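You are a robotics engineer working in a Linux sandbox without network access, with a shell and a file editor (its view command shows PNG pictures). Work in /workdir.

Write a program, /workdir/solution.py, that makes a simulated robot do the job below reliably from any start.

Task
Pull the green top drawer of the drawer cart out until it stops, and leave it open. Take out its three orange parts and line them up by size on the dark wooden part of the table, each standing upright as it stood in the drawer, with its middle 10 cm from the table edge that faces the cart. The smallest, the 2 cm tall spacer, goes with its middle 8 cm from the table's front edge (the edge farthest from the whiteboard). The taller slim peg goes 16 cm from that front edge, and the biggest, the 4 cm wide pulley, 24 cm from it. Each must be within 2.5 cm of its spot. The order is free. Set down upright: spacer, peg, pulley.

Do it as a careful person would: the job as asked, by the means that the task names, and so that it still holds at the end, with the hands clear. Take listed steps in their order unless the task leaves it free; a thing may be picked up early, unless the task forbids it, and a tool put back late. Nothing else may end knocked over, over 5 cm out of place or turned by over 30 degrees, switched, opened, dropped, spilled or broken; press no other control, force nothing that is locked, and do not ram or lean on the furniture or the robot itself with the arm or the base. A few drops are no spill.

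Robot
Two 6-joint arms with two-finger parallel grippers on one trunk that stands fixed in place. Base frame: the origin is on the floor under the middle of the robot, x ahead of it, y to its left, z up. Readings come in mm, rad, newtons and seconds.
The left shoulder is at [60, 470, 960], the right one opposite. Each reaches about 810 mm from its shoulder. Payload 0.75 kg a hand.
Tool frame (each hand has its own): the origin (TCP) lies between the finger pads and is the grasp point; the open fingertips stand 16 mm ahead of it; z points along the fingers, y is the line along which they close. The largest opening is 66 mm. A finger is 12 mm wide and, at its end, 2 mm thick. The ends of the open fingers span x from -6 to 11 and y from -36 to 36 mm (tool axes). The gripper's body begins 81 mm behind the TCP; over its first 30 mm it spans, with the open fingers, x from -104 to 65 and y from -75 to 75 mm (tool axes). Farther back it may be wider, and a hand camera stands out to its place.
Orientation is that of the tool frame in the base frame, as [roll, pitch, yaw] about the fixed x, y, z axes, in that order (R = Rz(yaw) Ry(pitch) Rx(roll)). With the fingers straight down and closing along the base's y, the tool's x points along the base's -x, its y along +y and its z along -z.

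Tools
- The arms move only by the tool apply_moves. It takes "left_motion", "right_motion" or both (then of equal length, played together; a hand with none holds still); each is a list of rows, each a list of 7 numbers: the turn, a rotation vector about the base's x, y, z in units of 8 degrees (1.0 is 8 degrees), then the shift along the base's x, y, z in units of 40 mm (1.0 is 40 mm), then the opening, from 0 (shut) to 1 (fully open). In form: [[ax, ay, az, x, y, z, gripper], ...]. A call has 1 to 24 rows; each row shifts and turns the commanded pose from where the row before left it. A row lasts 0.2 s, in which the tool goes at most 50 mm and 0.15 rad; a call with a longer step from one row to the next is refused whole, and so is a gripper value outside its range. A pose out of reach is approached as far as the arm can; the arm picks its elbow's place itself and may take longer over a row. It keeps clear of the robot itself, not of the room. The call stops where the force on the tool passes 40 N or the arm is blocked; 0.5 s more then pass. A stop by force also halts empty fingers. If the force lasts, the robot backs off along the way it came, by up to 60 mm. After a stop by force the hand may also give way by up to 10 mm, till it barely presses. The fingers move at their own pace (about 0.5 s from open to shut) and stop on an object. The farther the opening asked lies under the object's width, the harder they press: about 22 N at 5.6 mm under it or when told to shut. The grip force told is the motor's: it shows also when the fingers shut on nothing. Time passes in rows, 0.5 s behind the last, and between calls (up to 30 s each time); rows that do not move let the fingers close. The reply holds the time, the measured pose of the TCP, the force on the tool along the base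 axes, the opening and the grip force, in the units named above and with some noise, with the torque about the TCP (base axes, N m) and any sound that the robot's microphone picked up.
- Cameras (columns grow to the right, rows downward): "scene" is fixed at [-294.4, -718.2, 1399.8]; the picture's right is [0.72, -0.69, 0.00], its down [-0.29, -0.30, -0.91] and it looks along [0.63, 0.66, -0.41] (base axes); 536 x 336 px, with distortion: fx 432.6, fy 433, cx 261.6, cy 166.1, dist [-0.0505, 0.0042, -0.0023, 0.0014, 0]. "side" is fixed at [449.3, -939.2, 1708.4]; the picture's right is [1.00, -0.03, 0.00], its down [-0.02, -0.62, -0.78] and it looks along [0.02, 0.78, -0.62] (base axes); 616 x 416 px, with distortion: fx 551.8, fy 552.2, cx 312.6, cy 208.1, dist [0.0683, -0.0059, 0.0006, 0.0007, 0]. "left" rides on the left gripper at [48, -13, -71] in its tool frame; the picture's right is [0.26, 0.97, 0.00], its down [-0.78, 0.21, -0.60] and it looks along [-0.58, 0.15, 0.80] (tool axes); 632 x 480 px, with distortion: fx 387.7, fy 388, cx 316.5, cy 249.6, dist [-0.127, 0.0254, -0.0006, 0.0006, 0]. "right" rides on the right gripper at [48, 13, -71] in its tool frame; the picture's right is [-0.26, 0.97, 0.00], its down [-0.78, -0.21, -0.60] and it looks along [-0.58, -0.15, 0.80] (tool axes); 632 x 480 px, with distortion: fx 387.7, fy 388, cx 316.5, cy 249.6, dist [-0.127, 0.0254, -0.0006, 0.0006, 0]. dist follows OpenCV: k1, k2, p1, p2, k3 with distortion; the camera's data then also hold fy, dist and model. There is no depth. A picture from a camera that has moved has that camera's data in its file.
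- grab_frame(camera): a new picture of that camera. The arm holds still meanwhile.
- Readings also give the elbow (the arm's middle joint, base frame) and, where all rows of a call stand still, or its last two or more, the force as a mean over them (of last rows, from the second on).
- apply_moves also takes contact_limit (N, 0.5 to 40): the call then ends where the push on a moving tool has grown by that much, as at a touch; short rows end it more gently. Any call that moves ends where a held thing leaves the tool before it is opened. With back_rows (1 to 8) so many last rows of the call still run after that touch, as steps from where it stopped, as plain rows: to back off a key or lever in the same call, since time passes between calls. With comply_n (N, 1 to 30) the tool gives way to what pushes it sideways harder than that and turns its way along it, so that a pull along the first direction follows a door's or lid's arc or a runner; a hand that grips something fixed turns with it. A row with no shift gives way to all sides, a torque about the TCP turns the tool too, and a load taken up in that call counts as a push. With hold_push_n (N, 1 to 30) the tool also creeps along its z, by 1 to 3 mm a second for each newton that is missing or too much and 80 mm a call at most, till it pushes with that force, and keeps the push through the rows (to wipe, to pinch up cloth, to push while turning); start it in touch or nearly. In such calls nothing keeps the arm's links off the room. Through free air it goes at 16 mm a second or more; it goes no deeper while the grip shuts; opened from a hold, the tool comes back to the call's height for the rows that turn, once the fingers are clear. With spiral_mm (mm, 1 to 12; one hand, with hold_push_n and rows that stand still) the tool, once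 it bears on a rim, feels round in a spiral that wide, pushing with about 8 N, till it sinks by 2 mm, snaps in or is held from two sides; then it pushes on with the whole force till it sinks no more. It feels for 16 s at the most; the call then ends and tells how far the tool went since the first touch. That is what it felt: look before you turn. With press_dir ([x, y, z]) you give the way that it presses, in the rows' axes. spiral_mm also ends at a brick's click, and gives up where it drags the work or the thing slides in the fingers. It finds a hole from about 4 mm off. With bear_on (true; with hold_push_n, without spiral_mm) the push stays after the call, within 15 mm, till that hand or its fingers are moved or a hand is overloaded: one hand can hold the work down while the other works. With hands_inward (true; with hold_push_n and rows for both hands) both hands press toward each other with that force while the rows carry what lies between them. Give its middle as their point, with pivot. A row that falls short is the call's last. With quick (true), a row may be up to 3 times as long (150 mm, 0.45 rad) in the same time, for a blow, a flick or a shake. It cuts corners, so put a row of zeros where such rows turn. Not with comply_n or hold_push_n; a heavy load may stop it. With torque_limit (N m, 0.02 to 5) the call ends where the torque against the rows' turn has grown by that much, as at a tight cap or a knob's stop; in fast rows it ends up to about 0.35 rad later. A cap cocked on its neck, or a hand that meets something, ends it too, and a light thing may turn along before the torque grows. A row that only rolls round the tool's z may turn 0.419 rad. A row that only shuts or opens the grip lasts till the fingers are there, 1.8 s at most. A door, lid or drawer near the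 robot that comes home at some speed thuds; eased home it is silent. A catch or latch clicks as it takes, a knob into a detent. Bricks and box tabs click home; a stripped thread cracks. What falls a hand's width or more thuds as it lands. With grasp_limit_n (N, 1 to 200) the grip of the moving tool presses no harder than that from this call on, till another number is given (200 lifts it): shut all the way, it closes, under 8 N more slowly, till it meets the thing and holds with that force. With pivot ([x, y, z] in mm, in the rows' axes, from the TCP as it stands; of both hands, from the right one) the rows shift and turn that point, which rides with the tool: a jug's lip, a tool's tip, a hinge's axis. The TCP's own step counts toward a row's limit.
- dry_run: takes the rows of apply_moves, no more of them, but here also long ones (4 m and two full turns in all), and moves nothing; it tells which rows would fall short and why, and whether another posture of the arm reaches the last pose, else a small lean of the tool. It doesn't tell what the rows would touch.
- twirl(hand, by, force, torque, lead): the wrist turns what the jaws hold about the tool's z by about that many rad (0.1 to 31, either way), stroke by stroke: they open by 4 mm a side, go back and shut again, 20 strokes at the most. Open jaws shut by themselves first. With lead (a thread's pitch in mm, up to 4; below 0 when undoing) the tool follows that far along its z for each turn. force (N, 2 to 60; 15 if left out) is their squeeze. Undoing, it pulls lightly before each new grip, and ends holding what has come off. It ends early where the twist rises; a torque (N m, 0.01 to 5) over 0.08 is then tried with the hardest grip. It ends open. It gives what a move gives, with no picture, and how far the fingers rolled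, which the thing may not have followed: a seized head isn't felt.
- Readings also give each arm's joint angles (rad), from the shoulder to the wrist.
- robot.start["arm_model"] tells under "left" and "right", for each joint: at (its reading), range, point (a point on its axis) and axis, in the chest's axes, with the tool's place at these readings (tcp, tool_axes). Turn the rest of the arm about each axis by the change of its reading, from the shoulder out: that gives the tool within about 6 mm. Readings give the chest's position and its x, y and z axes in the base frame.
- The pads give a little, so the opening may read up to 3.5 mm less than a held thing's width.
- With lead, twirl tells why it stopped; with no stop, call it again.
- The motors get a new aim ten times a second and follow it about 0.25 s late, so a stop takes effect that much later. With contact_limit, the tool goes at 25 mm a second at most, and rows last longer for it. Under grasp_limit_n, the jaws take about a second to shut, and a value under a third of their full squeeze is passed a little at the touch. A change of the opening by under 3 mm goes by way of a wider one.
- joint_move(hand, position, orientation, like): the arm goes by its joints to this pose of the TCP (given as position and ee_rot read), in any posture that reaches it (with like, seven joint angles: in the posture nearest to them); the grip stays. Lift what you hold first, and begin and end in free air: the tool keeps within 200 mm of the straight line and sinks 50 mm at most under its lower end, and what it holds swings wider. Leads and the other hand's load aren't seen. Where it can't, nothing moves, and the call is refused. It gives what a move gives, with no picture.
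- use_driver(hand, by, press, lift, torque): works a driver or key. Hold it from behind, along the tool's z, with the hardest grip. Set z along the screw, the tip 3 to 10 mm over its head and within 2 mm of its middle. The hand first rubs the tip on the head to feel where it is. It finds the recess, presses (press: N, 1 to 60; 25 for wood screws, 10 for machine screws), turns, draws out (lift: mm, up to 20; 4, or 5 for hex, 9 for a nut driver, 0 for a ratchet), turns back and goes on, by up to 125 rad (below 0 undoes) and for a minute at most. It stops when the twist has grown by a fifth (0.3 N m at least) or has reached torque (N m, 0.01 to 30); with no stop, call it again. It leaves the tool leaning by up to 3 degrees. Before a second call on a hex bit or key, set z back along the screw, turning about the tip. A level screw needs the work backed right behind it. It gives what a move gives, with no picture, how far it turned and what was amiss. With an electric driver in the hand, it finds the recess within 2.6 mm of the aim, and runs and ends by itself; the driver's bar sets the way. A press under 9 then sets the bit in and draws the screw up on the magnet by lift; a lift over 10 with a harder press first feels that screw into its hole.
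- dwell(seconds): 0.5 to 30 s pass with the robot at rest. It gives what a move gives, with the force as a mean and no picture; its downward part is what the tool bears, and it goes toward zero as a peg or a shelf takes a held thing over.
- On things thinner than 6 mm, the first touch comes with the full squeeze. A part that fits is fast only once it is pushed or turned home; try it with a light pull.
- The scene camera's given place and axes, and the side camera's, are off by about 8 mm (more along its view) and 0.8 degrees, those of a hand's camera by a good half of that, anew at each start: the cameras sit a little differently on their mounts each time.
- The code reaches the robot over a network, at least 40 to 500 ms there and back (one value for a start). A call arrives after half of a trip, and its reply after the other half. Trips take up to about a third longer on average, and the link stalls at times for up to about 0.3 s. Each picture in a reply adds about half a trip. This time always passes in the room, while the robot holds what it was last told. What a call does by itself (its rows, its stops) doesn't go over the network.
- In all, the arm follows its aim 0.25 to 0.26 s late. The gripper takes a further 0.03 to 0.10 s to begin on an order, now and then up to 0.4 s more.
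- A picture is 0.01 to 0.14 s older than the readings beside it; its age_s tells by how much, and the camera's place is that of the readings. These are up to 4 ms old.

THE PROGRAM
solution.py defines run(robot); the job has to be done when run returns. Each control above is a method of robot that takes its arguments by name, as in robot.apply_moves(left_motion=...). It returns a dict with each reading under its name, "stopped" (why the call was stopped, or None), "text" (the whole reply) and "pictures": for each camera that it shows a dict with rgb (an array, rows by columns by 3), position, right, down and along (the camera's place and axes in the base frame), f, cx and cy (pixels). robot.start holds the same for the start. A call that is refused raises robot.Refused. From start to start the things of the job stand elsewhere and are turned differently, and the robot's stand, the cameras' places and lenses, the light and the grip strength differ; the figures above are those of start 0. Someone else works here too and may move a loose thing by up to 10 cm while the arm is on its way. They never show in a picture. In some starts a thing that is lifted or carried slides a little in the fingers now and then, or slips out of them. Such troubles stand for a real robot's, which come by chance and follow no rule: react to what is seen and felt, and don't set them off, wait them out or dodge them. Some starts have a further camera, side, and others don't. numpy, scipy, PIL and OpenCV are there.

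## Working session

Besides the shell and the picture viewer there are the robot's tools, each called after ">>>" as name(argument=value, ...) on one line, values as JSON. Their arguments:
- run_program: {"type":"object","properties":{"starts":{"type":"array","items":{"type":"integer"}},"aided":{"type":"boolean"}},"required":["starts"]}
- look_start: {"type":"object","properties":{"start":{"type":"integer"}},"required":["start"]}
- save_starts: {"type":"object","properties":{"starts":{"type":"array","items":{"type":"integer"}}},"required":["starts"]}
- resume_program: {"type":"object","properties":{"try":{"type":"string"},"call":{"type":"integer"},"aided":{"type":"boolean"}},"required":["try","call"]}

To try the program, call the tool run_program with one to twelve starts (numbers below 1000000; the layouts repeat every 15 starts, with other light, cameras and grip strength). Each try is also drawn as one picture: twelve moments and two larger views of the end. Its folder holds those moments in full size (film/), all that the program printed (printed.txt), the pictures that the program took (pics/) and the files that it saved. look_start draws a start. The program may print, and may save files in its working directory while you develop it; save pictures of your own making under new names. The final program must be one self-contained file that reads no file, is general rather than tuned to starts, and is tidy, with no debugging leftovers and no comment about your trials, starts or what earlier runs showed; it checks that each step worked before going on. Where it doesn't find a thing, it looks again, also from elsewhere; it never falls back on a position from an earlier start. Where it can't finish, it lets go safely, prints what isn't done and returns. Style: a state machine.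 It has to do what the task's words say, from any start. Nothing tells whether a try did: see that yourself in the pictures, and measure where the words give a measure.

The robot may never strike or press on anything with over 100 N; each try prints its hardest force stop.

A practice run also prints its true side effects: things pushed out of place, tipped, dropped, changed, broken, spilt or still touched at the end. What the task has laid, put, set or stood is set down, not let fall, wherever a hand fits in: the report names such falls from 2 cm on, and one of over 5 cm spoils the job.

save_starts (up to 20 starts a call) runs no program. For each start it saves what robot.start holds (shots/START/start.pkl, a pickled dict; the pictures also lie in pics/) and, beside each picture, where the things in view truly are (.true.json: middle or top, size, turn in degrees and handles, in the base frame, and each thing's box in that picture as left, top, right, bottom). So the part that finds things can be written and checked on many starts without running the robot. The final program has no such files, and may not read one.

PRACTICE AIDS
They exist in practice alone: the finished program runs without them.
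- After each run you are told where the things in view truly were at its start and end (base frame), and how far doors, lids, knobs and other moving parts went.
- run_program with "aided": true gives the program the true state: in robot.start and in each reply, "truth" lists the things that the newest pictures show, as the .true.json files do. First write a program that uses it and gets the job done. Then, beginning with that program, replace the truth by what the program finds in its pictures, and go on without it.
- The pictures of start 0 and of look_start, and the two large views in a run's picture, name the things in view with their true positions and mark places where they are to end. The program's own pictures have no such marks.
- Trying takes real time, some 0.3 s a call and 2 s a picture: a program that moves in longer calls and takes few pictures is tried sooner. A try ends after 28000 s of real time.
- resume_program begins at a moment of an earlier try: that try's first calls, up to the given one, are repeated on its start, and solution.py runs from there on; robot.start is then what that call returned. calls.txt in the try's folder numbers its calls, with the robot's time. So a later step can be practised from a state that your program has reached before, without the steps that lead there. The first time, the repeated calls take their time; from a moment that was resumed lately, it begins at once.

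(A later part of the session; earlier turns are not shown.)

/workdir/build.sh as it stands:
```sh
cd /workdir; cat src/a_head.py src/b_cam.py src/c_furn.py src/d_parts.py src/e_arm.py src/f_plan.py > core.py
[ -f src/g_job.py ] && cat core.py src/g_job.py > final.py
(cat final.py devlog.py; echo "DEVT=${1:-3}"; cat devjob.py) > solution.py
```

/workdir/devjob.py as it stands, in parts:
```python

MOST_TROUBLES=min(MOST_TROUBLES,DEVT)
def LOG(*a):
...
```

```bash
cd /workdir && cat src/b_cam.py src/c_furn.py; cat an.py fake.py
```

```text
# ---------------------------------------------------------------------------- pictures

class Shot:
    """A picture of the hand camera; Calibration.locate gives it its true place and axes."""

    def __init__(self, picture, joints, opening):
        self.rgb = np.ascontiguousarray(picture["rgb"], np.uint8)
        self.joints, self.opening = joints, opening
        self.focal = picture["f"]
        self.lens = np.array([[picture["f"], 0, picture["cx"]],
                              [0, picture.get("fy", picture["f"]), picture["cy"]], [0, 0, 1]])
        self.distortion = np.array(picture.get("dist", np.zeros(5)), float)
        axes = np.array([picture["right"], picture["down"], picture["along"]], float).T
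        self.place = self.read_place = np.array(picture["position"], float)
        self.axes = self.read_axes = Rotation.from_matrix(axes).as_matrix()
        self.tool = None

    def sights(self, pixels):
        """Lines of sight of pixels in the camera's axes, at unit depth."""
        flat = cv2.undistortPointsIter(np.array(pixels, float).reshape(-1, 1, 2), self.lens,
                                       self.distortion, None, None, (cv2.TERM_CRITERIA_COUNT, 12, 0))
        return np.c_[flat[:, 0], np.ones(len(flat))]

    def on_level(self, pixels, height):
        rays = self.sights(pixels) @ self.axes.T
        return self.place + rays * ((height - self.place[2]) / np.minimum(rays[:, 2:], -1e-3))

    def project(self, points):
        """Pixels of points; those far out of view are put well outside the picture."""
        local = (points - self.place) @ self.axes
        x, y = np.moveaxis(local[..., :2] / np.maximum(local[..., 2:], 1e-3), -1, 0)
        k1, k2, p1, p2, k3 = self.distortion
        rr = x * x + y * y
        gain = 1 + rr * (k1 + rr * (k2 + rr * k3))
        bent = np.stack([x * gain + 2 * p1 * x * y + p2 * (rr + 2 * x * x),
                         y * gain + 2 * p2 * x * y + p1 * (rr + 2 * y * y)], -1)
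        return np.where(rr[..., None] < 2.5, bent * self.lens.diagonal()[:2] + self.lens[:2, 2], -1e3)

    def past_fingers(self, margin):
        """Mask of the pixels that pass the fingers by a margin (pixels)."""
        rows, columns = self.rgb.shape[:2]
        grid = np.stack(np.meshgrid(np.arange(0.5, columns, 2), np.arange(0.5, rows, 2)), -1)
        sights, free = self.sights(grid), True
        tcp, tool = self.tool
        for side in (-1, 1):
            local = (tcp + finger_corners(side, self.opening) @ tool.T - self.place) @ self.axes
            outline = ConvexHull(local[:, :2] / np.maximum(local[:, 2:], 3.0))
            free = free & ((sights @ outline.equations.T).max(1) > margin / self.focal)
        free = free.reshape(grid.shape[:2]).astype(np.uint8)
        return cv2.resize(free, (columns, rows), interpolation=cv2.INTER_NEAREST)


def sample(image, pixels):
    """Values of a one-channel image between its pixels; zero outside it."""
    return map_coordinates(image, [pixels[..., 1], pixels[..., 0]], np.float32, order=1)


class Calibration:
    """Joint offsets and the hand camera's seat, fitted so that all pictures agree on the room.

    The unknowns: offsets of the five outer joints (that of the first only turns the whole
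    frame), then the camera's shift and turn in the tool frame.
    """
    SPREAD = np.r_[np.radians([1.0, 1.0, 3.0, 3.0, 3.0]), [6.0] * 3, np.radians([0.3] * 3)]

    def __init__(self, chain):
        self.chain = chain
        self.errors = np.zeros(len(self.SPREAD))
        self.forget_shots()

    def forget_shots(self):
        self.shots, self.sights, self.looks, self.links = [], [], [], []

    @property
    def joint_offsets(self):
        return np.r_[0.0, self.errors[:5]]

    def _poses(self, shot, errors):
        read_tcp, read_tool = self.chain.forward(shot.joints)
        tcp, tool = self.chain.forward(shot.joints + np.r_[0.0, errors[:5]])
        place = tcp + tool @ (read_tool.T @ (shot.read_place - read_tcp) + errors[5:8])
        return place, tool @ turn(errors[8:]) @ read_tool.T @ shot.read_axes, (tcp, tool)

    def locate(self, shot):
        shot.place, shot.axes, shot.tool = self._poses(shot, self.errors)
        return shot

    def add(self, shot):
        """Find the shot's landmarks and link them to those of the earlier shots."""
        grey = cv2.cvtColor((255 * (shot.rgb / 255.0) ** 0.6).astype(np.uint8), cv2.COLOR_RGB2GRAY)
        finder = cv2.SIFT_create(2500, contrastThreshold=0.012)
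        marks, looks = finder.detectAndCompute(grey, shot.past_fingers(35))
        if len(marks) < 20:
            return
        sights = shot.sights(np.array([mark.pt for mark in marks]) - 0.25)
        looks = np.sqrt(looks / np.maximum(looks.sum(1, keepdims=True), 1))
        firsts = np.cumsum([0] + [len(earlier) for earlier in self.looks])
        for first, old_sights, old_looks in zip(firsts, self.sights, self.looks):
            unlike = np.sqrt(np.maximum(1 - looks @ old_looks.T, 0))
            partner = unlike.argmin(1)
            best, second = np.partition(unlike, 1, axis=1)[:, :2].T
            mutual = unlike.argmin(0)[partner] == np.arange(len(looks))
            new = np.flatnonzero(mutual & (best < 0.78 * second))
            if len(new) < 15:
                continue
            old = partner[new]
            _, agree = cv2.findEssentialMat(sights[new, :2], old_sights[old, :2], np.eye(3),
                                            cv2.RANSAC, 0.999, 1.2 / shot.focal)
            if agree is not None and np.count_nonzero(agree) >= 12:
                self.links.append(np.c_[firsts[-1] + new, first + old][agree[:, 0] > 0])
        self.shots.append(shot)
        self.sights.append(sights)
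        self.looks.append(looks)

    def _sightings(self):
        """Landmark, shot and line of sight of each sighting, sorted by landmark."""
        shot = np.repeat(np.arange(len(self.shots)), [len(sights) for sights in self.sights])
        links = np.concatenate(self.links)
        graph = coo_matrix((np.ones(len(links)), tuple(links.T)), shape=(len(shot),) * 2)
        mark = connected_components(graph, directed=False)[1]
        times = np.bincount(mark)
        in_shots = np.bincount(np.unique(np.c_[mark, shot], axis=0)[:, 0])
        kept = np.flatnonzero(((times > 1) & (times == in_shots))[mark])
        kept = kept[np.argsort(mark[kept], kind="stable")]
        mark = np.unique(mark[kept], return_inverse=True)[1]
        return mark, shot[kept], unit(np.concatenate(self.sights)[kept])

    def solve(self):
        """Fit the unknowns; returns how many sightings then agree within a pixel."""
        if not self.links:
            return 0
        mark, shot, sights = self._sightings()
        firsts = np.flatnonzero(np.r_[1, np.diff(mark)])
        weights, ranges = np.ones(len(mark)), np.full(len(mark), 500.0)

        def misses(errors):
            poses = [self._poses(each, errors) for each in self.shots]
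            places = np.array([pose[0] for pose in poses])[shot]
            rays = np.einsum("nij,nj->ni", np.array([pose[1] for pose in poses])[shot], sights)
            across = (1 + 1e-9) * np.eye(3) - rays[:, :, None] * rays[:, None, :]
            across *= ((weights / ranges) ** 2)[:, None, None]
            marks = np.linalg.solve(np.add.reduceat(across, firsts),
                                    np.add.reduceat(across @ places[:, :, None], firsts))
            ways = marks[mark, :, 0] - places
            lengths = np.maximum(np.linalg.norm(ways, axis=1), 120.0)
            return self.shots[0].focal * (ways / lengths[:, None] - rays), lengths

        def residuals(errors):
            return np.r_[(misses(errors)[0] * weights[:, None]).ravel(), errors / self.SPREAD]

        for slack in (20, 14, 10, 7, 5, 3, 2, 1.4, 1, 0.7, 0.5, 0.5, 0.5, 0.5, 0.5):
            miss, ranges = misses(self.errors)
            worst = np.maximum.reduceat((miss ** 2).sum(1), firsts)[mark]
            weights = 1 / (slack + worst / (6 * slack))
            now = residuals(self.errors)
            nudges = np.diag(1e-4 * self.SPREAD)
            slopes = np.array([residuals(self.errors + nudge) - now for nudge in nudges]).T
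            self.errors = self.errors - nudges @ np.linalg.lstsq(slopes, now, rcond=None)[0]
        for each in self.shots:
            self.locate(each)
        return np.count_nonzero(np.linalg.norm(misses(self.errors)[0], axis=1) < 1)


# ---------------------------------------------------------------------------- furniture

# The drawer's frame: origin in the middle of the rim's inner front edge, x into the cart.
RIM_HEIGHT = 852.0
HANDLE_FRONT, HANDLE_HALF_WIDTH, HANDLE_LIP = -25.0, 50.0, -16.0
RIM_WIDTH, DRAWER_HALF_WIDTH, DRAWER_FLOOR = 8.0, 130.0, -65.0
# The table's frame: origin at the front corner next to the cart, x toward the whiteboard.
TABLE_HEIGHT = 740.0


def line(start, end):
    return np.linspace(start, end, 14)


def mirrored(curves):
    return [curve * (1, side, 1) for curve in curves for side in (-1, 1)]


class EdgeMatch:
    """Rates how well the edges of a model lie on the colour steps of several shots."""

    def __init__(self, shots):
        self.shots = shots
        self.free = [shot.past_fingers(6).astype(np.float32) for shot in shots]
        for free in self.free:
            free[:4] = free[-4:] = free[:, :4] = free[:, -4:] = 0
        self.focus(2.0)

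    def focus(self, blur):
        self.blur = blur
        self.images = [cv2.GaussianBlur(np.sqrt(shot.rgb.astype(np.float32)), (0, 0), blur)
                       for shot in self.shots]

    def support(self, curves):
        """For curves (base frame): the strength of each, summed over the shots, and how many see it."""
        strength, seen = 0.0, 0.0
        for shot, image, free in zip(self.shots, self.images, self.free):
            pixels = shot.project(curves)
            across = self.blur * unit(np.gradient(pixels, axis=1) + 1e-9)[..., ::-1] * (1, -1)
            one, other = (cv2.remap(image, (pixels + side).astype(np.float32), None, cv2.INTER_LINEAR)
                          for side in (across, -across))
            visible = sample(free, pixels)
            step = ((one - other) * visible[..., None]).sum(1) / (visible.sum(1, keepdims=True) + 1)
            strength = strength + np.sqrt(np.linalg.norm(step, axis=1)) * visible.mean(1)
            seen = seen + visible.mean(1)
        return strength, seen

    def clarity(self, curves):
        strength, seen = self.support(curves)
        return strength / (seen + 0.5)

    def refine(self, frame, curves):
        """The frame near the given one in which the curves fit best."""
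        def moved(change):
            return Frame(frame.origin + change[:3], frame.yaw + change[3] / 150)

        weights = self.support(frame.to_base(curves))[1]
        change = np.zeros(4)
        for blur, reach in ((2.5, 4.0), (1.4, 2.0), (0.8, 1.0)):
            self.focus(blur)
            simplex = change + reach * np.r_[np.zeros((1, 4)), np.eye(4)]
            change = minimize(lambda trial: -self.clarity(moved(trial).to_base(curves)) @ weights, change,
                              method="Nelder-Mead",
                              options={"initial_simplex": simplex, "xatol": 0.05 * reach, "fatol": 1}).x
        return moved(change)


def greenness(rgb):
    red, green, blue = np.moveaxis(cv2.GaussianBlur(rgb, (0, 0), 1).astype(np.float32), -1, 0)
    return np.clip(((green - np.maximum(red, blue)) / (green + 12) - 0.1) / 0.12, 0, 1)


def drawer_edges(length):
    """The drawer's edges, for a rim that stands so far out of the cart."""
    bend = np.linspace(0, np.pi / 2, 14)
    arc = np.c_[-np.cos(bend), np.sin(bend), 0 * bend]
    inner, outer, hub = DRAWER_HALF_WIDTH, DRAWER_HALF_WIDTH + RIM_WIDTH, (12, DRAWER_HALF_WIDTH - 12, 0)
    front, half, lip = HANDLE_FRONT, HANDLE_HALF_WIDTH, HANDLE_LIP
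    edges = [line((0, 0, 0), (0, 60, 0)), line((0, 60, 0), (0, inner - 12, 0)),
             hub + 12 * arc, hub + (12 + RIM_WIDTH) * arc,
             line((front, 0, 0), (front, half, 0)), line((front, 0, lip), (front, half, lip)),
             line((front, half, 0), (front, half, lip)), line((front, half, 0), (-RIM_WIDTH, half, 0)),
             line((-RIM_WIDTH, half, 0), (-RIM_WIDTH, inner - 12, 0))]
    for start in np.arange(12, length - 70, 70):
        edges += [line((start, side, 0), (start + 70, side, 0)) for side in (inner, outer)]
    return np.array(mirrored(edges))


def find_drawer(shots):
    """The drawer's frame, sought by its green front wall; None if the shots do not show it."""
    wall = corners((3,), np.linspace(-112, 112, 9), (-58, -32, -6))
    around = np.r_[corners((3,), np.linspace(-100, 100, 7), (-84, -96)),
                   corners((0,), (-158, -146, 146, 158), (-58, -44, -30))]
    probes = np.r_[wall, around]
    worth = np.r_[np.full(len(wall), 1 / len(wall)), np.full(len(around), -1 / len(around))]
    origins = corners(np.arange(350, 850, 6), np.arange(-500, 0, 6), (RIM_HEIGHT,))
    views = [(shot, greenness(shot.rgb), shot.past_fingers(4).astype(np.float32)) for shot in shots]
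    best, found = 0.55, None
    for yaw in np.radians([0, -5, 5, -10, 10]):
        points = origins[:, None] + probes @ turn(yaw * UP).T
        green, seen = 0.0, 0.5
        for shot, colour, free in views:
            pixels = shot.project(points)
            green, seen = green + sample(colour * free, pixels), seen + sample(free, pixels)
        score = (green / seen) @ worth
        if score.max() > best:
            best, found = score.max(), Frame(origins[score.argmax()], yaw)
    return found and EdgeMatch(shots).refine(found, drawer_edges(0))


def find_table(shots, drawer):
    """The table's frame, sought by the two edges at its corner; None if the shots do not show it."""
    match = EdgeMatch(shots)
    stretches = np.array([line((start, 0, 0), (start + 90, 0, 0)) for start in (15, 105, 195)])
    side_edge, front_edge = stretches, stretches[..., [1, 0, 2]]

    def clearest(edge, places):
        curves = drawer.to_base((places[:, None, None] + edge).reshape(-1, *edge.shape[1:]))
        strength, seen = (each.reshape(len(places), -1).mean(1) for each in match.support(curves))
        return places[np.argmax(strength / (seen + 2))]

    robot, level = -drawer.origin[0], (TABLE_HEIGHT - RIM_HEIGHT,)
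    side = clearest(side_edge, corners((robot + 330,), np.arange(150, 400, 1.5), level))[1]
    corner = clearest(front_edge, corners(robot + np.arange(200, 480, 1.5), (side,), level))
    edges = np.r_[side_edge, front_edge]
    table = match.refine(Frame(drawer.to_base(corner), drawer.yaw), edges)
    return table if match.clarity(table.to_base(edges)).reshape(2, -1).mean(1).min() > 0.6 else None


import sys,re,glob
import numpy as np
def vec(s): return np.array([float(x) for x in re.findall(r'-?\d+\.?\d*',s)])
for d in sorted(sum((glob.glob(f'runs/{a}_start*') for a in sys.argv[1:]),[]),key=lambda d:int(d.split('start')[1])):
    L=open(d+'/spy.txt').read().split('\n'); o=[]; last={}; rel=None
    for l in L:
        if l.startswith('# TRUE'):
            n=l.split()[2]; v=vec(l)
            if n in last and last[n][2]==v[2] and np.linalg.norm(last[n][:2]-v[:2])>3 and np.linalg.norm(last[n][:2]-v[:2]-[234,0])>3: o.append(f'MOVED {n} {(v-last[n])[:2]} shot{v[-1]:.0f}')
            last[n]=v
        if l.startswith('# inhand'):
            v=vec(l); n=l.split()[2]; o.append(f"| {n[:3]} d({v[3]-v[0]:.0f},{v[5]-v[2]:.0f}) t{v[7]:.0f}/{last[n][3] if n in last else -1:.0f} r{v[-1]}")
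        if l.startswith('# release') and 'NONE' not in l: rel=vec(l)[-1]
        if l.startswith('# grip') and rel: o.append(f'z{vec(l)[-1]-rel:+.0f}'); rel=None
        if re.match(r'[A-Z_]+:',l): o.append('!'+l[:34])
        if "['" in l and 'pull' not in l and not l.startswith('#'): o.append('<'+' '.join(l.split()[:3])[:40]+l[l.index("['"):][:100]+'>')
    print((d[5:]+' '+' '.join(x for x in o if 'head pan' not in x and 'stops so' not in x))[:900])
# kinematic stand-in: tests planner, routes and state logic without the simulator
import os; os.environ['OMP_NUM_THREADS']='1'; os.environ['OPENBLAS_NUM_THREADS']='1'
import pickle,sys,io,contextlib,time,multiprocessing as mp
import final; from final import *
np.set_printoptions(suppress=True,linewidth=200,precision=0)
ST=pickle.load(open('shots/0/start.pkl','rb')); CH=Chain(ST,'right')
class Rob:
    class Refused(Exception): pass
    def __init__(s,W): s.start=ST; s.W=W; s.q=np.array(ST['right_joint angles'])[ARM_JOINTS]; s.o=66; s.h=None; s.gap=99; s.cmd=CH.forward(s.q)
    def rep(s,st=None):
        p,R=CH.forward(s.q); return {'right_position':p,'right_ee_rot':Rotation.from_matrix(R).as_euler('xyz'),'right_joint angles':np.insert(s.q,2,0),'right_opening':s.o,'right_wrist_force':[0,0,0],'stopped':st}
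    def dwell(s,seconds): return s.rep()
    def apply_moves(s,right_motion,**k):
        W=s.W
        for r in right_motion:
            r=np.array(r); s.cmd=p,R=s.cmd[0]+r[3:6]*40,turn(np.radians(r[:3]*8))@s.cmd[1]
            if s.h:
                pt,h=s.h; x=h.from_tool(p,R); lv=W.ground_at(x.centre).floor[0,2]; low=x.centre[2]-abs(x.axis[2])*pt.height/2-np.hypot(*x.axis[:2])*pt.radius; p=p+UP*max(lv-low,0)
            q=CH.inverse(p,R,s.q)
            if q is None or q[2]<.27: s.cmd=CH.forward(s.q); return s.rep('short')
            s.q=q
            if r[6]==0 and s.o>0 and not s.h:
                s.o=0
                for pt,x in list(W.stances.items()):
                    h=x.to_tool(p,R)
                    if np.linalg.norm(h.centre)<24: s.h=pt,h; s.o=grip_width(pt,h.axis)-1; del W.stances[pt]; break
            elif r[6]>0:
                if s.h: W.stances[pt]=h.from_tool(p,R).at_rest(pt,lv); s.h=None
                s.o=r[6]*66
            if s.o<66 or 1:
                g=W.gaps(p+hand_points(round(s.o))@R.T); s.gap=min(s.gap,g.min())
        return s.rep()
def scene(seed,mode):
    rng=np.random.default_rng(seed); cx,cy=[(815,-250),(865,-250),(815,-200),(815,-300),(815,-250)][seed%5]
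    W=Room(Frame([cx-393,cy,852],0),Frame([cx-542,cy+180,740],0)); k=seed//5%3
    def put(p,fr,lo,hi,lv,lying):
        while 1:
            a=turn(UP*rng.uniform(0,6.28))[0] if lying else UP; ext=np.abs(a[:2])*p.height/2+np.sqrt(1-a[:2]**2)*p.radius
            c=fr.to_base([*rng.uniform(np.array(lo)+ext,np.array(hi)-ext),lv+(p.radius if lying else p.height/2)])
            if W.part_gaps(c[None]).min()>np.hypot(p.radius,p.height/2*lying)+4: W.stances[p]=Stance(c,a); return f"{p.name} {fr.to_local(c)[:2]} {heading_of(a):.0f}"
    d=''
    for i,p in enumerate(PARTS):
        if mode=='moved': d+=put(p,W.drawer,(10,-123),(215,123),-65,0)+' '
        elif i<k: W.stances[p]=Stance(W.table.to_base([*p.spot,p.height/2]),UP)
        elif i>k: put(p,W.drawer,(25,-115 if i==1 else 45),(110 if i==1 else 85,20 if i==1 else 105),-65,0)
    if mode=='ldrawer': d=put(PARTS[k],W.drawer,(8,-123),(230,123),-65,1)
    if mode=='ltable': d=put(PARTS[k],W.table,(30,10),(300,190),0,1)
    return W,f"{cx},{cy} "+d
def one(a):
    W,d=scene(*a); r=Rob(W); J=Job(r); J.room=Room(W.drawer,W.table); J.planner=Planner(J.arm.chain,J.room); J.drawer_stop=W.drawer; J.arm.FRICTION_LAG=np.zeros(6)
    class PM:
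        def __init__(s,shots,g=None): s.g=g; s.shots=shots; s.b=set()
        def seek(s,p): return (W.stances[p],1) if p in W.stances and s.g.covers(W.stances[p].centre) and p not in s.b else (None,0)
        def blank(s,p,x): s.b.add(p)
        def settle(s,p,x,*a): return W.stances[p],1
        def in_hand(s,p,h): return r.h[1]
        def refine(s,f,e): return f
        def clarity(s,c): return np.ones(2)
    final.PartMatch=final.EdgeMatch=PM
    class S: pass
    def look():
        s=S(); s.tool=p,R=J.arm.pose(); s.place=p+R@CAMERA_SEAT; s.axes=R; return s
    J.arm.look=look; J.park=lambda:State.SEARCH_DRAWER; final.MOST_RECOVERIES=2; final.MOST_TAKES=8; o=io.StringIO(); t=time.time()
    with contextlib.redirect_stdout(o): J.run()
    L=list(dict.fromkeys(o.getvalue().strip().split('\n')))
    return L==['Done.'],f"{a[0]} {d} takes{J.visits[State.TAKE]} gap{r.gap:.0f} {time.time()-t:.0f}s "+' / '.join(l[:48] for l in L)
if __name__=='__main__':
    n=0
    for ok,o in mp.Pool().imap(one,[(s,sys.argv[1]) for s in range(int(sys.argv[2]),int(sys.argv[3]))]):
        n+=ok
        if not ok or len(sys.argv)>4: print(o[:230],flush=True)
    print(n,'clean')
```

```bash
cd /workdir && sed -i 's/^MOST_TROUBLES=min(MOST_TROUBLES,DEVT)/MOST_RECOVERIES=min(MOST_RECOVERIES,DEVT)/' devjob.py && sh build.sh 6 && python3 -c "import solution" && (nohup python3 fake.py ldrawer 0 30 v > v/ldrawer.txt 2>&1; nohup python3 fake.py ltable 0 30 v > v/ltable.txt 2>&1) > /dev/null 2>&1 &
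sleep 5; cd /workdir; python3 -c "import solution; print('ok')"
```

```text
ok
```

>>> run_program(starts=[20,21,22,23,26,29])

```text
start 20: the program ran to its end; ended at 381 s after 214 calls; force stops 0; side effects: none; picture: runs/010_start20/film.png
truly, at the start (base frame, mm): green cart drawer middle [815.0, -250.0, 800.0], slid to 26.0 (shut 0.0, open 260.0); work table top [762.0, 540.0, 740.0], turned -90.0 degrees; solid printed peg middle [763.0, -315.0, 809.0], turned -6.0 degrees; printed pulley middle [782.0, -173.0, 809.0], turned 81.0 degrees; heat shrink pack middle [717.0, -290.0, 872.0], turned -90.0 degrees; voltage converter board middle [657.0, 126.0, 748.0], turned 118.0 degrees; bus adapter board middle [662.0, 180.0, 746.0], turned -29.0 degrees; bus adapter board middle [661.0, 230.0, 746.0], turned 164.0 degrees
truly, at the end (base frame, mm): green cart drawer middle [581.0, -250.0, 800.0], slid to 260.0 (shut 0.0, open 260.0); long printed spacer middle [356.0, 32.0, 750.0], turned 86.0 degrees; work table top [762.0, 540.0, 740.0], turned -90.0 degrees; solid printed peg middle [435.0, 30.0, 762.0], turned 75.0 degrees; printed pulley middle [515.0, 30.0, 762.0], turned 25.0 degrees; printed mount block middle [550.0, 520.0, 748.0], turned -87.0 degrees; heat shrink pack middle [717.0, -290.0, 872.0], turned -90.0 degrees; signal wire middle [594.0, 334.0, 741.0]; signal wire middle [596.0, 336.0, 741.0]; printed mount block middle [550.0, 585.0, 748.0], turned -95.0 degrees
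truly, parts that move: green cart drawer slides from 0 (shut) to 260 (open) mm: 26 at the start, 26 to 260 on the way, 260 at the end; upper maroon cart drawer slides from 0 (shut) to 260 (open) mm: 112 at the start, 112 to 112 on the way, 112 at the end; lower maroon cart drawer slides from 0 (shut) to 260 (open) mm: 60 at the start, 60 to 60 on the way, 60 at the end; orange cart drawer slides from 0 (shut) to 260 (open) mm: 0 at the start, 0 to 0 on the way, 0 at the end; yellow cart drawer slides from 0 (shut) to 260 (open) mm: 0 at the start, 0 to 0 on the way, 0 at the end
Done.

start 21: the program ran to its end; ended at 408 s after 211 calls; force stops 0; side effects: none; picture: runs/010_start21/film.png
truly, at the start (base frame, mm): green cart drawer middle [815.0, -250.0, 800.0], slid to 26.0 (shut 0.0, open 260.0); long printed spacer middle [731.0, -173.0, 797.0], turned -63.0 degrees; work table top [763.0, 540.0, 740.0], turned -90.0 degrees; solid printed peg middle [736.0, -302.0, 809.0], turned 143.0 degrees; heat shrink pack middle [717.0, -290.0, 872.0], turned -90.0 degrees
truly, at the end (base frame, mm): green cart drawer middle [581.0, -250.0, 800.0], slid to 260.0 (shut 0.0, open 260.0); long printed spacer middle [357.0, 33.0, 750.0], turned -116.0 degrees; work table top [763.0, 540.0, 740.0], turned -90.0 degrees; solid printed peg middle [435.0, 31.0, 762.0], turned -118.0 degrees; printed pulley middle [517.0, 31.0, 762.0], turned 37.0 degrees; printed mount block middle [550.0, 520.0, 748.0], turned -87.0 degrees; heat shrink pack middle [717.0, -290.0, 872.0], turned -90.0 degrees; signal wire middle [594.0, 334.0, 741.0]; signal wire middle [596.0, 336.0, 741.0]; printed mount block middle [550.0, 585.0, 748.0], turned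 -95.0 degrees
truly, parts that move: green cart drawer slides from 0 (shut) to 260 (open) mm: 26 at the start, 26 to 260 on the way, 260 at the end; upper maroon cart drawer slides from 0 (shut) to 260 (open) mm: 112 at the start, 112 to 112 on the way, 112 at the end; lower maroon cart drawer slides from 0 (shut) to 260 (open) mm: 60 at the start, 60 to 60 on the way, 60 at the end; block three brass insert slides from 0 (shut) to 4 (open) mm: 0 at the start, 0 to 0 on the way, 0 at the end; orange cart drawer slides from 0 (shut) to 260 (open) mm: 0 at the start, 0 to 0 on the way, 0 at the end
Done.

start 22: the program ran to its end; ended at 476 s after 231 calls; force stops 0; side effects: none; picture: runs/010_start22/film.png
truly, at the start (base frame, mm): green cart drawer middle [815.0, -250.0, 800.0], slid to 26.0 (shut 0.0, open 260.0); work table top [762.0, 540.0, 740.0], turned -90.0 degrees; solid printed peg middle [684.0, -257.0, 809.0], turned 58.0 degrees; printed pulley middle [757.0, -201.0, 809.0], turned -108.0 degrees; heat shrink pack middle [717.0, -290.0, 872.0], turned -90.0 degrees; voltage converter board middle [657.0, 126.0, 748.0], turned 118.0 degrees; bus adapter board middle [662.0, 180.0, 746.0], turned -29.0 degrees; bus adapter board middle [661.0, 230.0, 746.0], turned 164.0 degrees; sticky note block middle [653.0, -175.0, 727.0], turned -82.0 degrees
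truly, at the end (base frame, mm): green cart drawer middle [581.0, -250.0, 800.0], slid to 260.0 (shut 0.0, open 260.0); long printed spacer middle [355.0, 32.0, 750.0], turned 180.0 degrees; work table top [762.0, 540.0, 740.0], turned -90.0 degrees; solid printed peg middle [436.0, 31.0, 762.0], turned -98.0 degrees; printed pulley middle [515.0, 31.0, 762.0], turned 179.0 degrees; block three brass insert middle [550.0, 520.0, 757.0], slid to 0.0 (shut 0.0, open 4.0); printed mount block middle [550.0, 520.0, 748.0], turned -87.0 degrees; heat shrink pack middle [717.0, -290.0, 872.0], turned -90.0 degrees; signal wire middle [594.0, 334.0, 741.0]; signal wire middle [596.0, 336.0, 741.0]; printed mount block middle [550.0, 585.0, 748.0], turned -95.0 degrees
truly, parts that move: green cart drawer slides from 0 (shut) to 260 (open) mm: 26 at the start, 26 to 260 on the way, 260 at the end; block three brass insert slides from 0 (shut) to 4 (open) mm: 0 at the start, 0 to 0 on the way, 0 at the end; upper maroon cart drawer slides from 0 (shut) to 260 (open) mm: 112 at the start, 112 to 112 on the way, 112 at the end; lower maroon cart drawer slides from 0 (shut) to 260 (open) mm: 60 at the start, 60 to 60 on the way, 60 at the end; orange cart drawer slides from 0 (shut) to 260 (open) mm: 0 at the start, 0 to 0 on the way, 0 at the end
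TAKE: a part has moved
Done.

start 23: the program ran to its end; ended at 389 s after 222 calls; force stops 0; side effects: none; picture: runs/010_start23/film.png
truly, at the start (base frame, mm): green cart drawer middle [815.0, -300.0, 800.0], slid to 26.0 (shut 0.0, open 260.0); long printed spacer middle [700.0, -217.0, 797.0], turned -99.0 degrees; solid printed peg middle [694.0, -286.0, 809.0], turned 18.0 degrees; printed pulley middle [763.0, -229.0, 809.0], turned -8.0 degrees; heat shrink pack middle [717.0, -340.0, 872.0], turned -90.0 degrees; sticky note block middle [653.0, -225.0, 727.0], turned -82.0 degrees; voltage converter board middle [657.0, 76.0, 748.0], turned 118.0 degrees; bus adapter board middle [662.0, 130.0, 746.0], turned -29.0 degrees
truly, at the end (base frame, mm): green cart drawer middle [615.0, -300.0, 800.0], slid to 225.5 (shut 0.0, open 260.0); long printed spacer middle [357.0, -18.0, 750.0], turned -148.0 degrees; solid printed peg middle [437.0, -18.0, 762.0], turned -166.0 degrees; printed pulley middle [517.0, -19.0, 762.0], turned -34.0 degrees; printed mount block middle [550.0, 470.0, 748.0], turned -87.0 degrees; printed mount block middle [550.0, 535.0, 748.0], turned -95.0 degrees; heat shrink pack middle [717.0, -340.0, 872.0], turned -90.0 degrees
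truly, parts that move: green cart drawer slides from 0 (shut) to 260 (open) mm: 26 at the start, 26 to 225.5 on the way, 225.5 at the end; upper maroon cart drawer slides from 0 (shut) to 260 (open) mm: 112 at the start, 112 to 112 on the way, 112 at the end; lower maroon cart drawer slides from 0 (shut) to 260 (open) mm: 60 at the start, 60 to 60 on the way, 60 at the end; block three brass insert slides from 0 (shut) to 4 (open) mm: 0 at the start, 0 to 0 on the way, 0 at the end; orange cart drawer slides from 0 (shut) to 260 (open) mm: 0 at the start, 0 to 0 on the way, 0 at the end; yellow cart drawer slides from 0 (shut) to 260 (open) mm: 0 at the start, 0 to 0 on the way, 0 at the end
Done.

start 26: the program ran to its end; ended at 386 s after 225 calls; force stops 0; side effects: none; picture: runs/010_start26/film.png
truly, at the start (base frame, mm): green cart drawer middle [815.0, -200.0, 800.0], slid to 26.0 (shut 0.0, open 260.0); work table top [763.0, 590.0, 740.0], turned -90.0 degrees; solid printed peg middle [752.0, -259.0, 809.0], turned -156.0 degrees; printed pulley middle [810.0, -210.0, 809.0], turned -167.0 degrees; heat shrink pack middle [717.0, -240.0, 872.0], turned -90.0 degrees; sticky note block middle [653.0, -125.0, 727.0], turned -82.0 degrees; voltage converter board middle [657.0, 176.0, 748.0], turned 118.0 degrees; upper maroon cart drawer middle [729.0, -200.0, 715.0], slid to 112.0 (shut 0.0, open 260.0); sanding sheet pack middle [825.0, -155.0, 879.0], turned 180.0 degrees; bus adapter board middle [662.0, 230.0, 746.0], turned -29.0 degrees; bus adapter board middle [661.0, 280.0, 746.0], turned 164.0 degrees; signal wire middle [594.0, 384.0, 741.0]; signal wire middle [596.0, 386.0, 741.0]
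truly, at the end (base frame, mm): green cart drawer middle [581.0, -200.0, 800.0], slid to 259.8 (shut 0.0, open 260.0); long printed spacer middle [355.0, 79.0, 750.0], turned -92.0 degrees; work table top [763.0, 590.0, 740.0], turned -90.0 degrees; solid printed peg middle [434.0, 78.0, 762.0], turned -42.0 degrees; printed pulley middle [513.0, 81.0, 762.0], turned -90.0 degrees; heat shrink pack middle [717.0, -240.0, 872.0], turned -90.0 degrees; signal wire middle [594.0, 384.0, 741.0]; signal wire middle [596.0, 386.0, 741.0]; printed mount block middle [550.0, 570.0, 748.0], turned -87.0 degrees
truly, parts that move: green cart drawer slides from 0 (shut) to 260 (open) mm: 26 at the start, 26 to 260 on the way, 259.8 at the end; upper maroon cart drawer slides from 0 (shut) to 260 (open) mm: 112 at the start, 112 to 112 on the way, 112 at the end; lower maroon cart drawer slides from 0 (shut) to 260 (open) mm: 60 at the start, 60 to 60 on the way, 60 at the end; orange cart drawer slides from 0 (shut) to 260 (open) mm: 0 at the start, 0 to 0 on the way, 0 at the end; yellow cart drawer slides from 0 (shut) to 260 (open) mm: 0 at the start, 0 to 0 on the way, 0 at the end
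Done.

start 29: the program ran to its end; ended at 392 s after 210 calls; force stops 0; side effects: none; picture: runs/010_start29/film.png
truly, at the start (base frame, mm): green cart drawer middle [815.0, -300.0, 800.0], slid to 26.0 (shut 0.0, open 260.0); work table top [763.0, 490.0, 740.0], turned -90.0 degrees; solid printed peg middle [725.0, -297.0, 809.0], turned 151.0 degrees; printed pulley middle [780.0, -234.0, 809.0], turned -154.0 degrees; heat shrink pack middle [717.0, -340.0, 872.0], turned -90.0 degrees; sticky note block middle [653.0, -225.0, 727.0], turned -82.0 degrees; voltage converter board middle [657.0, 76.0, 748.0], turned 118.0 degrees
truly, at the end (base frame, mm): green cart drawer middle [581.0, -300.0, 800.0], slid to 259.8 (shut 0.0, open 260.0); long printed spacer middle [357.0, -19.0, 750.0], turned -110.0 degrees; work table top [763.0, 490.0, 740.0], turned -90.0 degrees; solid printed peg middle [434.0, -20.0, 762.0], turned 94.0 degrees; printed pulley middle [517.0, -18.0, 762.0], turned -180.0 degrees; printed mount block middle [550.0, 470.0, 748.0], turned -87.0 degrees; printed mount block middle [550.0, 535.0, 748.0], turned -95.0 degrees; heat shrink pack middle [717.0, -340.0, 872.0], turned -90.0 degrees
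truly, parts that move: green cart drawer slides from 0 (shut) to 260 (open) mm: 26 at the start, 26 to 260 on the way, 259.8 at the end; upper maroon cart drawer slides from 0 (shut) to 260 (open) mm: 112 at the start, 112 to 112 on the way, 112 at the end; lower maroon cart drawer slides from 0 (shut) to 260 (open) mm: 60 at the start, 60 to 60 on the way, 60 at the end; block three brass insert slides from 0 (shut) to 4 (open) mm: 0 at the start, 0 to 0 on the way, 0 at the end; orange cart drawer slides from 0 (shut) to 260 (open) mm: 0 at the start, 0 to 0 on the way, 0 at the end
Done.
```

```bash
cd /workdir && grep -n "pull" runs/010_start23/spy.txt | cut -c1-260; echo; for s in 20 21 22 26 29; do echo "== $s"; grep "pull" runs/010_start$s/spy.txt | grep contact | sed -e 's/pull.*\(r \[[^]]*\]\)/\1/' | cut -c1-170; done; python3 an.py 010 | cut -c1-400; grep -h "# front" runs/010_*/spy.txt | cut -c1-80
```

```text
73:67 107.8 pull<g 3r [-10.4   1.2  -0.1]  p[631.7, -291.2, 848.4] F[24.0, 8.2, -0.2] o27.3/23.2 q[ 21.2  39.4  77.  -19.2  37.  -58.8] 
74:68 111.4 pull<g 14r [-41.8   0.5  -0.6] {'contact_limit': 7} p[589.6, -290.8, 848.0] F[22.3, 8.9, -3.3] o27.3/22.9 q[ 22.7  32.7  89.3 -21.4  32.2 -54.8] 
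75:69 115.5 pull<g 17r [-50.4   0.9  -0.2] {'contact_limit': 7} p[536.6, -290.1, 848.0] F[20.4, 9.5, -7.2] o27.0/22.5 q[ 25.5  25.3 102.6 -27.3  27.8 -46.1] 
76:70 119.6 pull<g 17r [-50.6   0.8  -0.2] {'contact_limit': 7} p[484.7, -289.5, 847.7] F[19.5, 12.0, -9.0] o27.3/23.2 q[ 28.9  18.6 114.3 -35.   24.3 -35.2] 
77:71 123.3 pull<g 17r [-50.6   0.7   0.1] {'contact_limit': 7} p[444.8, -289.1, 847.5] F[-9.6, -6.1, 0.4] o27.3/22.8 q[ 32.   13.8 122.3 -40.3  23.1 -27. ] ['stopped in row 15 (right hand): the force on the tool changed by as much as was asked; the commanded 
78:72 124.6 pull<g 17r [-51.1   0.2   5.2] {'contact_limit': 7} p[443.9, -289.1, 847.3] F[-2.3, -0.4, 0.0] o27.0/22.8 q[ 32.2  13.7 122.4 -40.9  23.3 -26.2] ['stopped in row 3 (right hand): the force on the tool changed by as much as was asked; the commanded p
79:73 126.0 pull<g 17r [-51.    0.8   5.4] {'contact_limit': 10} p[442.1, -289.2, 847.6] F[-4.4, -4.4, -0.6] o27.3/22.9 q[ 32.3  13.5 122.7 -40.7  23.1 -26.2] ['stopped in row 3 (right hand): the force on the tool changed by as much as was asked; the commanded
80:74 127.3 grip<g<pull<g 2r [0. 0. 0.]  p[442.3, -289.1, 847.7] F[-6.9, -3.7, 0.5] o46.2/0.0 q[ 32.3  13.5 122.7 -40.8  23.1 -26.2] 
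82:75 128.7 go<pull<g 3r [-33.5  -3.   66.3]  p[413.2, -291.9, 907.0] F[13.8, 8.6, -4.7] o46.2/0.0 q[ 35.    1.6 124.8 -32.2  32.3 -34.1] 
97:# settle pulley [ 556.7 -217.5  810.7] [0.0, 0.0, 1.0] 1.16
98:# settle pulley [ 556.2 -216.5  808.2] [0.4, -0.92, 0.0] 0.8
99:# settle pulley [ 556.2 -216.5  808.2] [-0.4, 0.92, 0.0] 0.8
108:# grasp pulley c3.9 h75 l22 o62 [ 557.  -216.4  814.8]
117:# settle pulley [ 556.6 -218.3  810.3] [0.0, 0.0, 1.0] 1.04
130:# release pulley [3.4 0.  2.4] [-0.38, -0.0, -0.92] c1.1 h48 l22 o58 [506.1  -8.3 764.1]
136:# settle pulley [490.1 -22.9 806.7] [-0.0, -0.0, 1.0] 0.88
137:# settle pulley [490.1 -22.9 806.7] [-0.0, -0.0, 1.0] 0.88
138:# inhand pulley [3.4 0.  2.4] > [2.8 0.  3. ] tilt [-0.  0.  0.] 0
145:# release pulley [2.8 0.  3. ] [-0.38, -0.0, -0.92] c1.1 h48 l22 o58 [505.5  -8.9 764.5]
159:# settle pulley [506.7  -8.  761.7] [0.0, 0.0, 1.0] 1.1
173:# settle pulley [ 478.9 -274.6  803.3] [0.0, 0.0, 1.0] 0.52
174:# settle pulley [ 474.3 -274.   803.8] [-0.88, -0.48, 0.0] 0.57
175:# settle pulley [ 474.3 -274.   803.8] [0.88, 0.48, 0.0] 0.57
193:# settle pulley [ 483.7 -262.9  812.7] [0.0, 0.0, 1.0] 0.25
194:# settle pulley [ 485.8 -228.8  812.8] [1.0, 0.0, 0.0] 0.37
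195:# settle pulley [ 485.8 -228.8  812.8] [-1.0, 0.0, 0.0] 0.37
247:# settle pulley [ 474.3 -198.5  794.1] [0.98, 0.22, 0.0] 0.55
248:# settle pulley [ 474.3 -198.5  794.1] [-0.98, -0.22, 0.0] 0.55
287:# settle pulley [402.3 -45.9 757.7] [0.0, 0.0, 1.0] 0.16
288:# settle pulley [399.8 -42.5 756.6] [-0.32, -0.95, 0.0] 0.16
289:# settle pulley [399.8 -42.5 756.6] [0.32, 0.95, 0.0] 0.16
323:# settle pulley [ 756.7 -239.3  823.9] [0.0, 0.0, 1.0] 0.5
324:# settle pulley [ 758.4 -260.8  797. ] [-0.89, -0.46, 0.0] 0.51
325:# settle pulley [ 758.4 -260.8  797. ] [0.89, 0.46, 0.0] 0.51
345:# settle pulley [506.5  -8.5 761.3] [0.0, 0.0, 1.0] 1.2
346:# settle pulley [513.1  -6.9 756.2] [-0.96, -0.28, 0.0] 0.78
347:# settle pulley [513.1  -6.9 756.2] [0.96, 0.28, 0.0] 0.78

== 20
65 110.7 r [-41.2   0.4  -0.6] {'contact_limit': 7} p[590.0, -244.3, 847.0] F[19.9, 11.2, -3.3] o26.9/23.9 q[ 27.2  35.9  83.4 -20.8  35.5 -46.3] 
66 114.9 r [-50.8   0.5  -0.4] {'contact_limit': 7} p[539.0, -243.7, 846.6] F[19.4, 10.7, -6.2] o26.9/24.2 q[ 30.3  28.9  96.2 -26.3  31.6 -37.7] 
67 119.0 r [-50.9   0.1  -0.1] {'contact_limit': 7} p[486.2, -243.1, 846.1] F[17.0, 13.8, -10.3] o26.9/24.3 q[ 34.   22.2 108.2 -32.5  27.8 -27.9] 
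68 123.2 r [-50.9  -0.4   0.1] {'contact_limit': 7} p[434.6, -242.9, 845.8] F[16.9, 15.5, -14.5] o26.9/23.8 q[ 38.5  16.4 118.1 -38.6  26.4 -17.5] 
69 126.3 r [-51.1  -1.9   0. ] {'contact_limit': 7} p[404.9, -243.0, 845.3] F[-1.8, -3.8, 0.0] o27.1/24.3 q[ 41.4  13.2 123.3 -41.4  26.  -12. ] ['stopped in row 12 (righ
70 127.6 r [-51.3  -1.6   5.3] {'contact_limit': 7} p[404.9, -243.0, 845.2] F[-2.0, -1.5, -0.6] o27.1/24.4 q[ 41.5  13.2 123.4 -42.1  25.9 -11.3] ['stopped in row 2 (righ
71 129.0 r [-51.2  -1.6   5.4] {'contact_limit': 10} p[404.9, -243.0, 845.3] F[-1.6, -2.9, 0.0] o27.1/24.0 q[ 41.4  13.1 123.5 -41.9  25.8 -11.5] ['stopped in row 3 (righ
== 21
62 114.4 r [-42.   -0.2  -0.8] {'contact_limit': 7} p[593.5, -258.5, 844.0] F[18.2, 7.7, -2.4] o27.3/32.1 q[ 25.3  36.8  81.5 -17.2  38.6 -49.4] 
63 118.6 r [-50.1  -0.1  -1.2] {'contact_limit': 7} p[543.8, -259.1, 844.3] F[17.2, 9.2, -2.4] o27.3/31.3 q[ 28.   29.5  94.8 -21.8  33.8 -41.9] 
64 122.9 r [-50.1   0.3  -1.9] {'contact_limit': 7} p[494.1, -259.4, 844.0] F[14.2, 8.9, -0.2] o27.3/32.4 q[ 31.3  23.1 106.  -26.5  30.8 -33.8] 
65 127.3 r [-50.    0.4  -1.9] {'contact_limit': 7} p[445.1, -259.9, 843.6] F[14.8, 8.1, 0.1] o27.3/32.4 q[ 35.6  17.3 116.  -33.3  29.1 -22.9] 
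66 131.2 r [-50.1   0.5  -1.9] {'contact_limit': 7} p[408.8, -260.0, 843.8] F[0.5, 0.0, -0.7] o27.3/32.3 q[ 39.3  13.2 122.9 -38.2  28.3 -14.5] ['stopped in row 15 (right
67 132.6 r [-50.6   0.2   2.4] {'contact_limit': 7} p[408.7, -259.9, 843.9] F[-1.2, -2.6, 0.5] o27.3/31.6 q[ 39.3  13.2 122.9 -37.9  28.3 -14.9] ['stopped in row 3 (right
68 134.1 r [-50.6   0.1   2.3] {'contact_limit': 10} p[408.9, -260.0, 843.7] F[-2.3, -1.3, 0.0] o27.3/31.7 q[ 39.3  13.2 123.  -38.4  28.1 -14.5] ['stopped in row 3 (righ
== 22
61 115.3 r [-41.8  -0.3  -0.6] {'contact_limit': 7} p[591.2, -248.7, 844.7] F[19.1, 9.6, -4.8] o27.2/23.0 q[ 27.1  36.7  82.1 -21.6  37.9 -53. ] 
62 119.7 r [-50.1  -0.3  -1. ] {'contact_limit': 7} p[542.1, -248.7, 844.8] F[17.0, 9.7, -5.5] o27.2/22.9 q[ 30.   29.7  95.  -26.8  33.4 -44.8] 
63 124.0 r [-50.   -0.4  -1.2] {'contact_limit': 7} p[492.6, -248.6, 844.8] F[15.2, 9.8, -5.3] o27.1/22.8 q[ 33.5  23.3 106.3 -32.6  30.4 -35.6] 
64 128.3 r [-50.   -0.5  -1.4] {'contact_limit': 7} p[443.4, -248.8, 845.1] F[13.9, 11.9, -6.4] o27.1/22.4 q[ 37.8  17.6 116.2 -38.8  28.8 -25.2] 
65 132.0 r [-49.9  -0.4  -1.8] {'contact_limit': 7} p[410.7, -248.8, 845.2] F[-1.4, -3.9, -0.2] o27.1/23.0 q[ 41.   13.9 122.2 -42.2  28.1 -18.7] ['stopped in row 14 (rig
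66 133.5 r [-50.3  -1.2   2.9] {'contact_limit': 7} p[410.8, -248.8, 845.1] F[-0.4, -0.2, -0.5] o27.1/22.9 q[ 41.   13.9 122.3 -42.5  28.  -18.4] ['stopped in row 3 (righ
67 135.0 r [-50.3  -1.2   3. ] {'contact_limit': 10} p[410.8, -248.8, 845.0] F[-2.6, -1.6, -0.5] o27.1/22.1 q[ 41.   13.9 122.4 -42.6  27.8 -18.4] ['stopped in row 3 (rig
== 26
64 103.4 r [-41.2   1.6  -0.7] {'contact_limit': 7} p[589.9, -188.0, 849.2] F[20.4, 12.0, -0.3] o26.6/33.0 q[ 32.7  39.9  76.1 -23.4  38.4 -43. ] 
65 107.5 r [-51.4   1.8  -0.8] {'contact_limit': 7} p[537.9, -186.9, 848.6] F[17.6, 12.3, -0.9] o26.6/33.0 q[ 36.   32.7  89.4 -27.5  34.4 -35.3] 
66 111.6 r [-51.8   2.2  -0.8] {'contact_limit': 7} p[486.9, -185.4, 847.8] F[17.1, 12.2, -4.5] o26.6/33.1 q[ 40.   26.7 100.5 -32.8  31.6 -25.9] 
67 115.7 r [-52.    1.9  -0.8] {'contact_limit': 7} p[432.8, -184.5, 846.7] F[15.4, 13.6, -9.0] o26.6/32.9 q[ 45.   21.1 110.1 -37.3  30.6 -16.6] 
68 119.0 r [-52.3   0.6  -0.7] {'contact_limit': 7} p[399.2, -183.6, 845.5] F[-0.3, -3.1, -0.6] o26.6/33.3 q[ 48.6  18.1 115.6 -40.6  30.3  -9.8] ['stopped in row 13 (rig
69 120.2 r [-52.4   0.5   5.4] {'contact_limit': 7} p[399.2, -183.7, 845.5] F[-0.7, -4.8, 0.6] o26.6/33.2 q[ 48.6  18.1 115.6 -40.7  30.2  -9.8] ['stopped in row 3 (right
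70 121.5 r [-52.4   0.6   5.4] {'contact_limit': 10} p[399.3, -183.7, 845.5] F[-2.3, -3.9, 0.1] o26.6/33.0 q[ 48.6  18.1 115.6 -40.6  30.2  -9.8] ['stopped in row 2 (righ
== 29
60 109.3 r [-41.    0.5  -0.4] {'contact_limit': 7} p[589.4, -295.9, 844.1] F[18.6, 8.0, -5.7] o26.4/33.1 q[ 22.1  33.3  88.5 -20.2  33.6 -55.3] 
61 113.5 r [-50.1   1.    0.1] {'contact_limit': 7} p[538.1, -295.4, 843.9] F[17.6, 6.2, -8.9] o26.4/32.9 q[ 25.   26.  101.8 -26.8  29.1 -45.9] 
62 117.8 r [-50.2   1.    0.5] {'contact_limit': 7} p[487.6, -295.5, 844.0] F[16.9, 8.0, -10.4] o26.7/33.4 q[ 28.3  19.6 113.1 -33.8  26.1 -35.7] 
63 122.0 r [-50.2   1.5   0.7] {'contact_limit': 7} p[437.9, -295.0, 843.9] F[15.4, 7.4, -17.0] o26.4/33.3 q[ 32.   13.5 123.  -39.2  24.4 -26.5] 
64 125.1 r [-50.4   0.1   0.9] {'contact_limit': 7} p[409.8, -295.1, 844.1] F[-3.7, -3.5, 1.0] o26.7/32.6 q[ 34.7  10.2 128.2 -43.   24.  -20.3] ['stopped in row 11 (righ
65 126.5 r [-50.7   0.9   5.5] {'contact_limit': 7} p[409.8, -295.1, 844.1] F[4.0, 1.7, 0.5] o26.7/33.1 q[ 34.7  10.2 128.2 -42.9  24.1 -20.4] ['stopped in row 3 (right h
66 128.0 r [-50.7   0.9   5.5] {'contact_limit': 10} p[409.7, -295.1, 844.1] F[3.5, 1.7, 0.5] o26.7/33.3 q[ 34.7  10.2 128.3 -43.3  24.  -20. ] ['stopped in row 3 (right 
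010_start20 | pul d(-1,1) t0/-1 r0.0 z-1 | peg d(-2,2) t-0/-1 r0.0 z-2 | spa d(0,2) t0/-1 r0.0 z-2
010_start21 | pul d(0,1) t0/-1 r0.0 z-3 | peg d(-1,2) t0/-1 r0.0 z-6 | spa d(1,-1) t0/-1 r0.0 z-1
010_start22 !TAKE: a part has moved | pul d(0,1) t0/-1 r0.0 z-4 | peg d(-1,1) t0/-1 r0.0 z-4 | spa d(0,2) t0/-1 r0.0 z+0
010_start23 | pul d(-1,1) t0/-1 r0.0 z-0 | peg d(-1,0) t0/-1 r0.0 z-0 | spa d(0,-1) t0/-1 r0.0 z-1
010_start26 | pul d(-1,1) t-0/-1 r0.0 z+0 | peg d(-1,6) t0/-1 r0.0 z-2 | spa d(1,0) t-0/-1 r0.0 z-1
010_start29 | pul d(1,1) t0/-1 r0.0 z-1 | peg d(-2,1) t-0/-1 r0.0 z+0 | spa d(1,-3) t0/-1 r0.0 z+3
# front (np.float32(0.8033468), array([0.6, 0.7, 0.7]))
# front (np.float32(0.79327184), array([0.6, 0.8, 0.6]))
# front (np.float32(0.79422927), array([0.6, 0.8, 0.9]))
# front (np.float32(0.8106932), array([0.4, 0.7, 0.7]))
# front (np.float32(0.7734951), array([ 0.4, -1.2,  1.8]))
# front (np.float32(0.81776893), array([ 0.4, -1.1,  1.8]))
# front (np.float32(0.8124274), array([ 0.3, -1.4,  2. ]))
# front (np.float32(0.80533874), array([ 0.2, -1.2,  2.1]))
# front (np.float32(0.7338986), array([-1.9,  0. ,  2.8]))
# front (np.float32(0.77980626), array([-2.5, -0.5,  2.4]))
# front (np.float32(0.7860785), array([-2.4, -0.4,  2.5]))
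# front (np.float32(0.7833638), array([-2.3, -0.1,  3.1]))
# front (np.float32(0.8063091), array([-2.3, -0.1,  2.7]))
# front (np.float32(0.7784624), array([-2. , -0.6,  1.2]))
# front (np.float32(0.7218788), array([-2.8, -1. ,  1.6]))
# front (np.float32(0.774505), array([-2.5, -1.5,  1. ]))
# front (np.float32(0.7531737), array([-2.2, -0.7,  1.3]))
# front (np.float32(0.771317), array([-2.3, -1.9,  1.7]))
# front (np.float32(0.77522904), array([-2.1, -1. ,  3. ]))
# front (np.float32(0.79229426), array([-1.9, -1.4,  2.8]))
# front (np.float32(0.82407266), array([-1.5, -1.5,  2.8]))
# front (np.float32(0.7000903), array([-2.9, -1.1,  1. ]))
# front (np.float32(0.725344), array([-3.7, -1. ,  1.1]))
# front (np.float32(0.7444266), array([-3.3, -1.2,  0.9]))
# front (np.float32(0.7150721), array([-2.9, -1.2,  1.1]))
```

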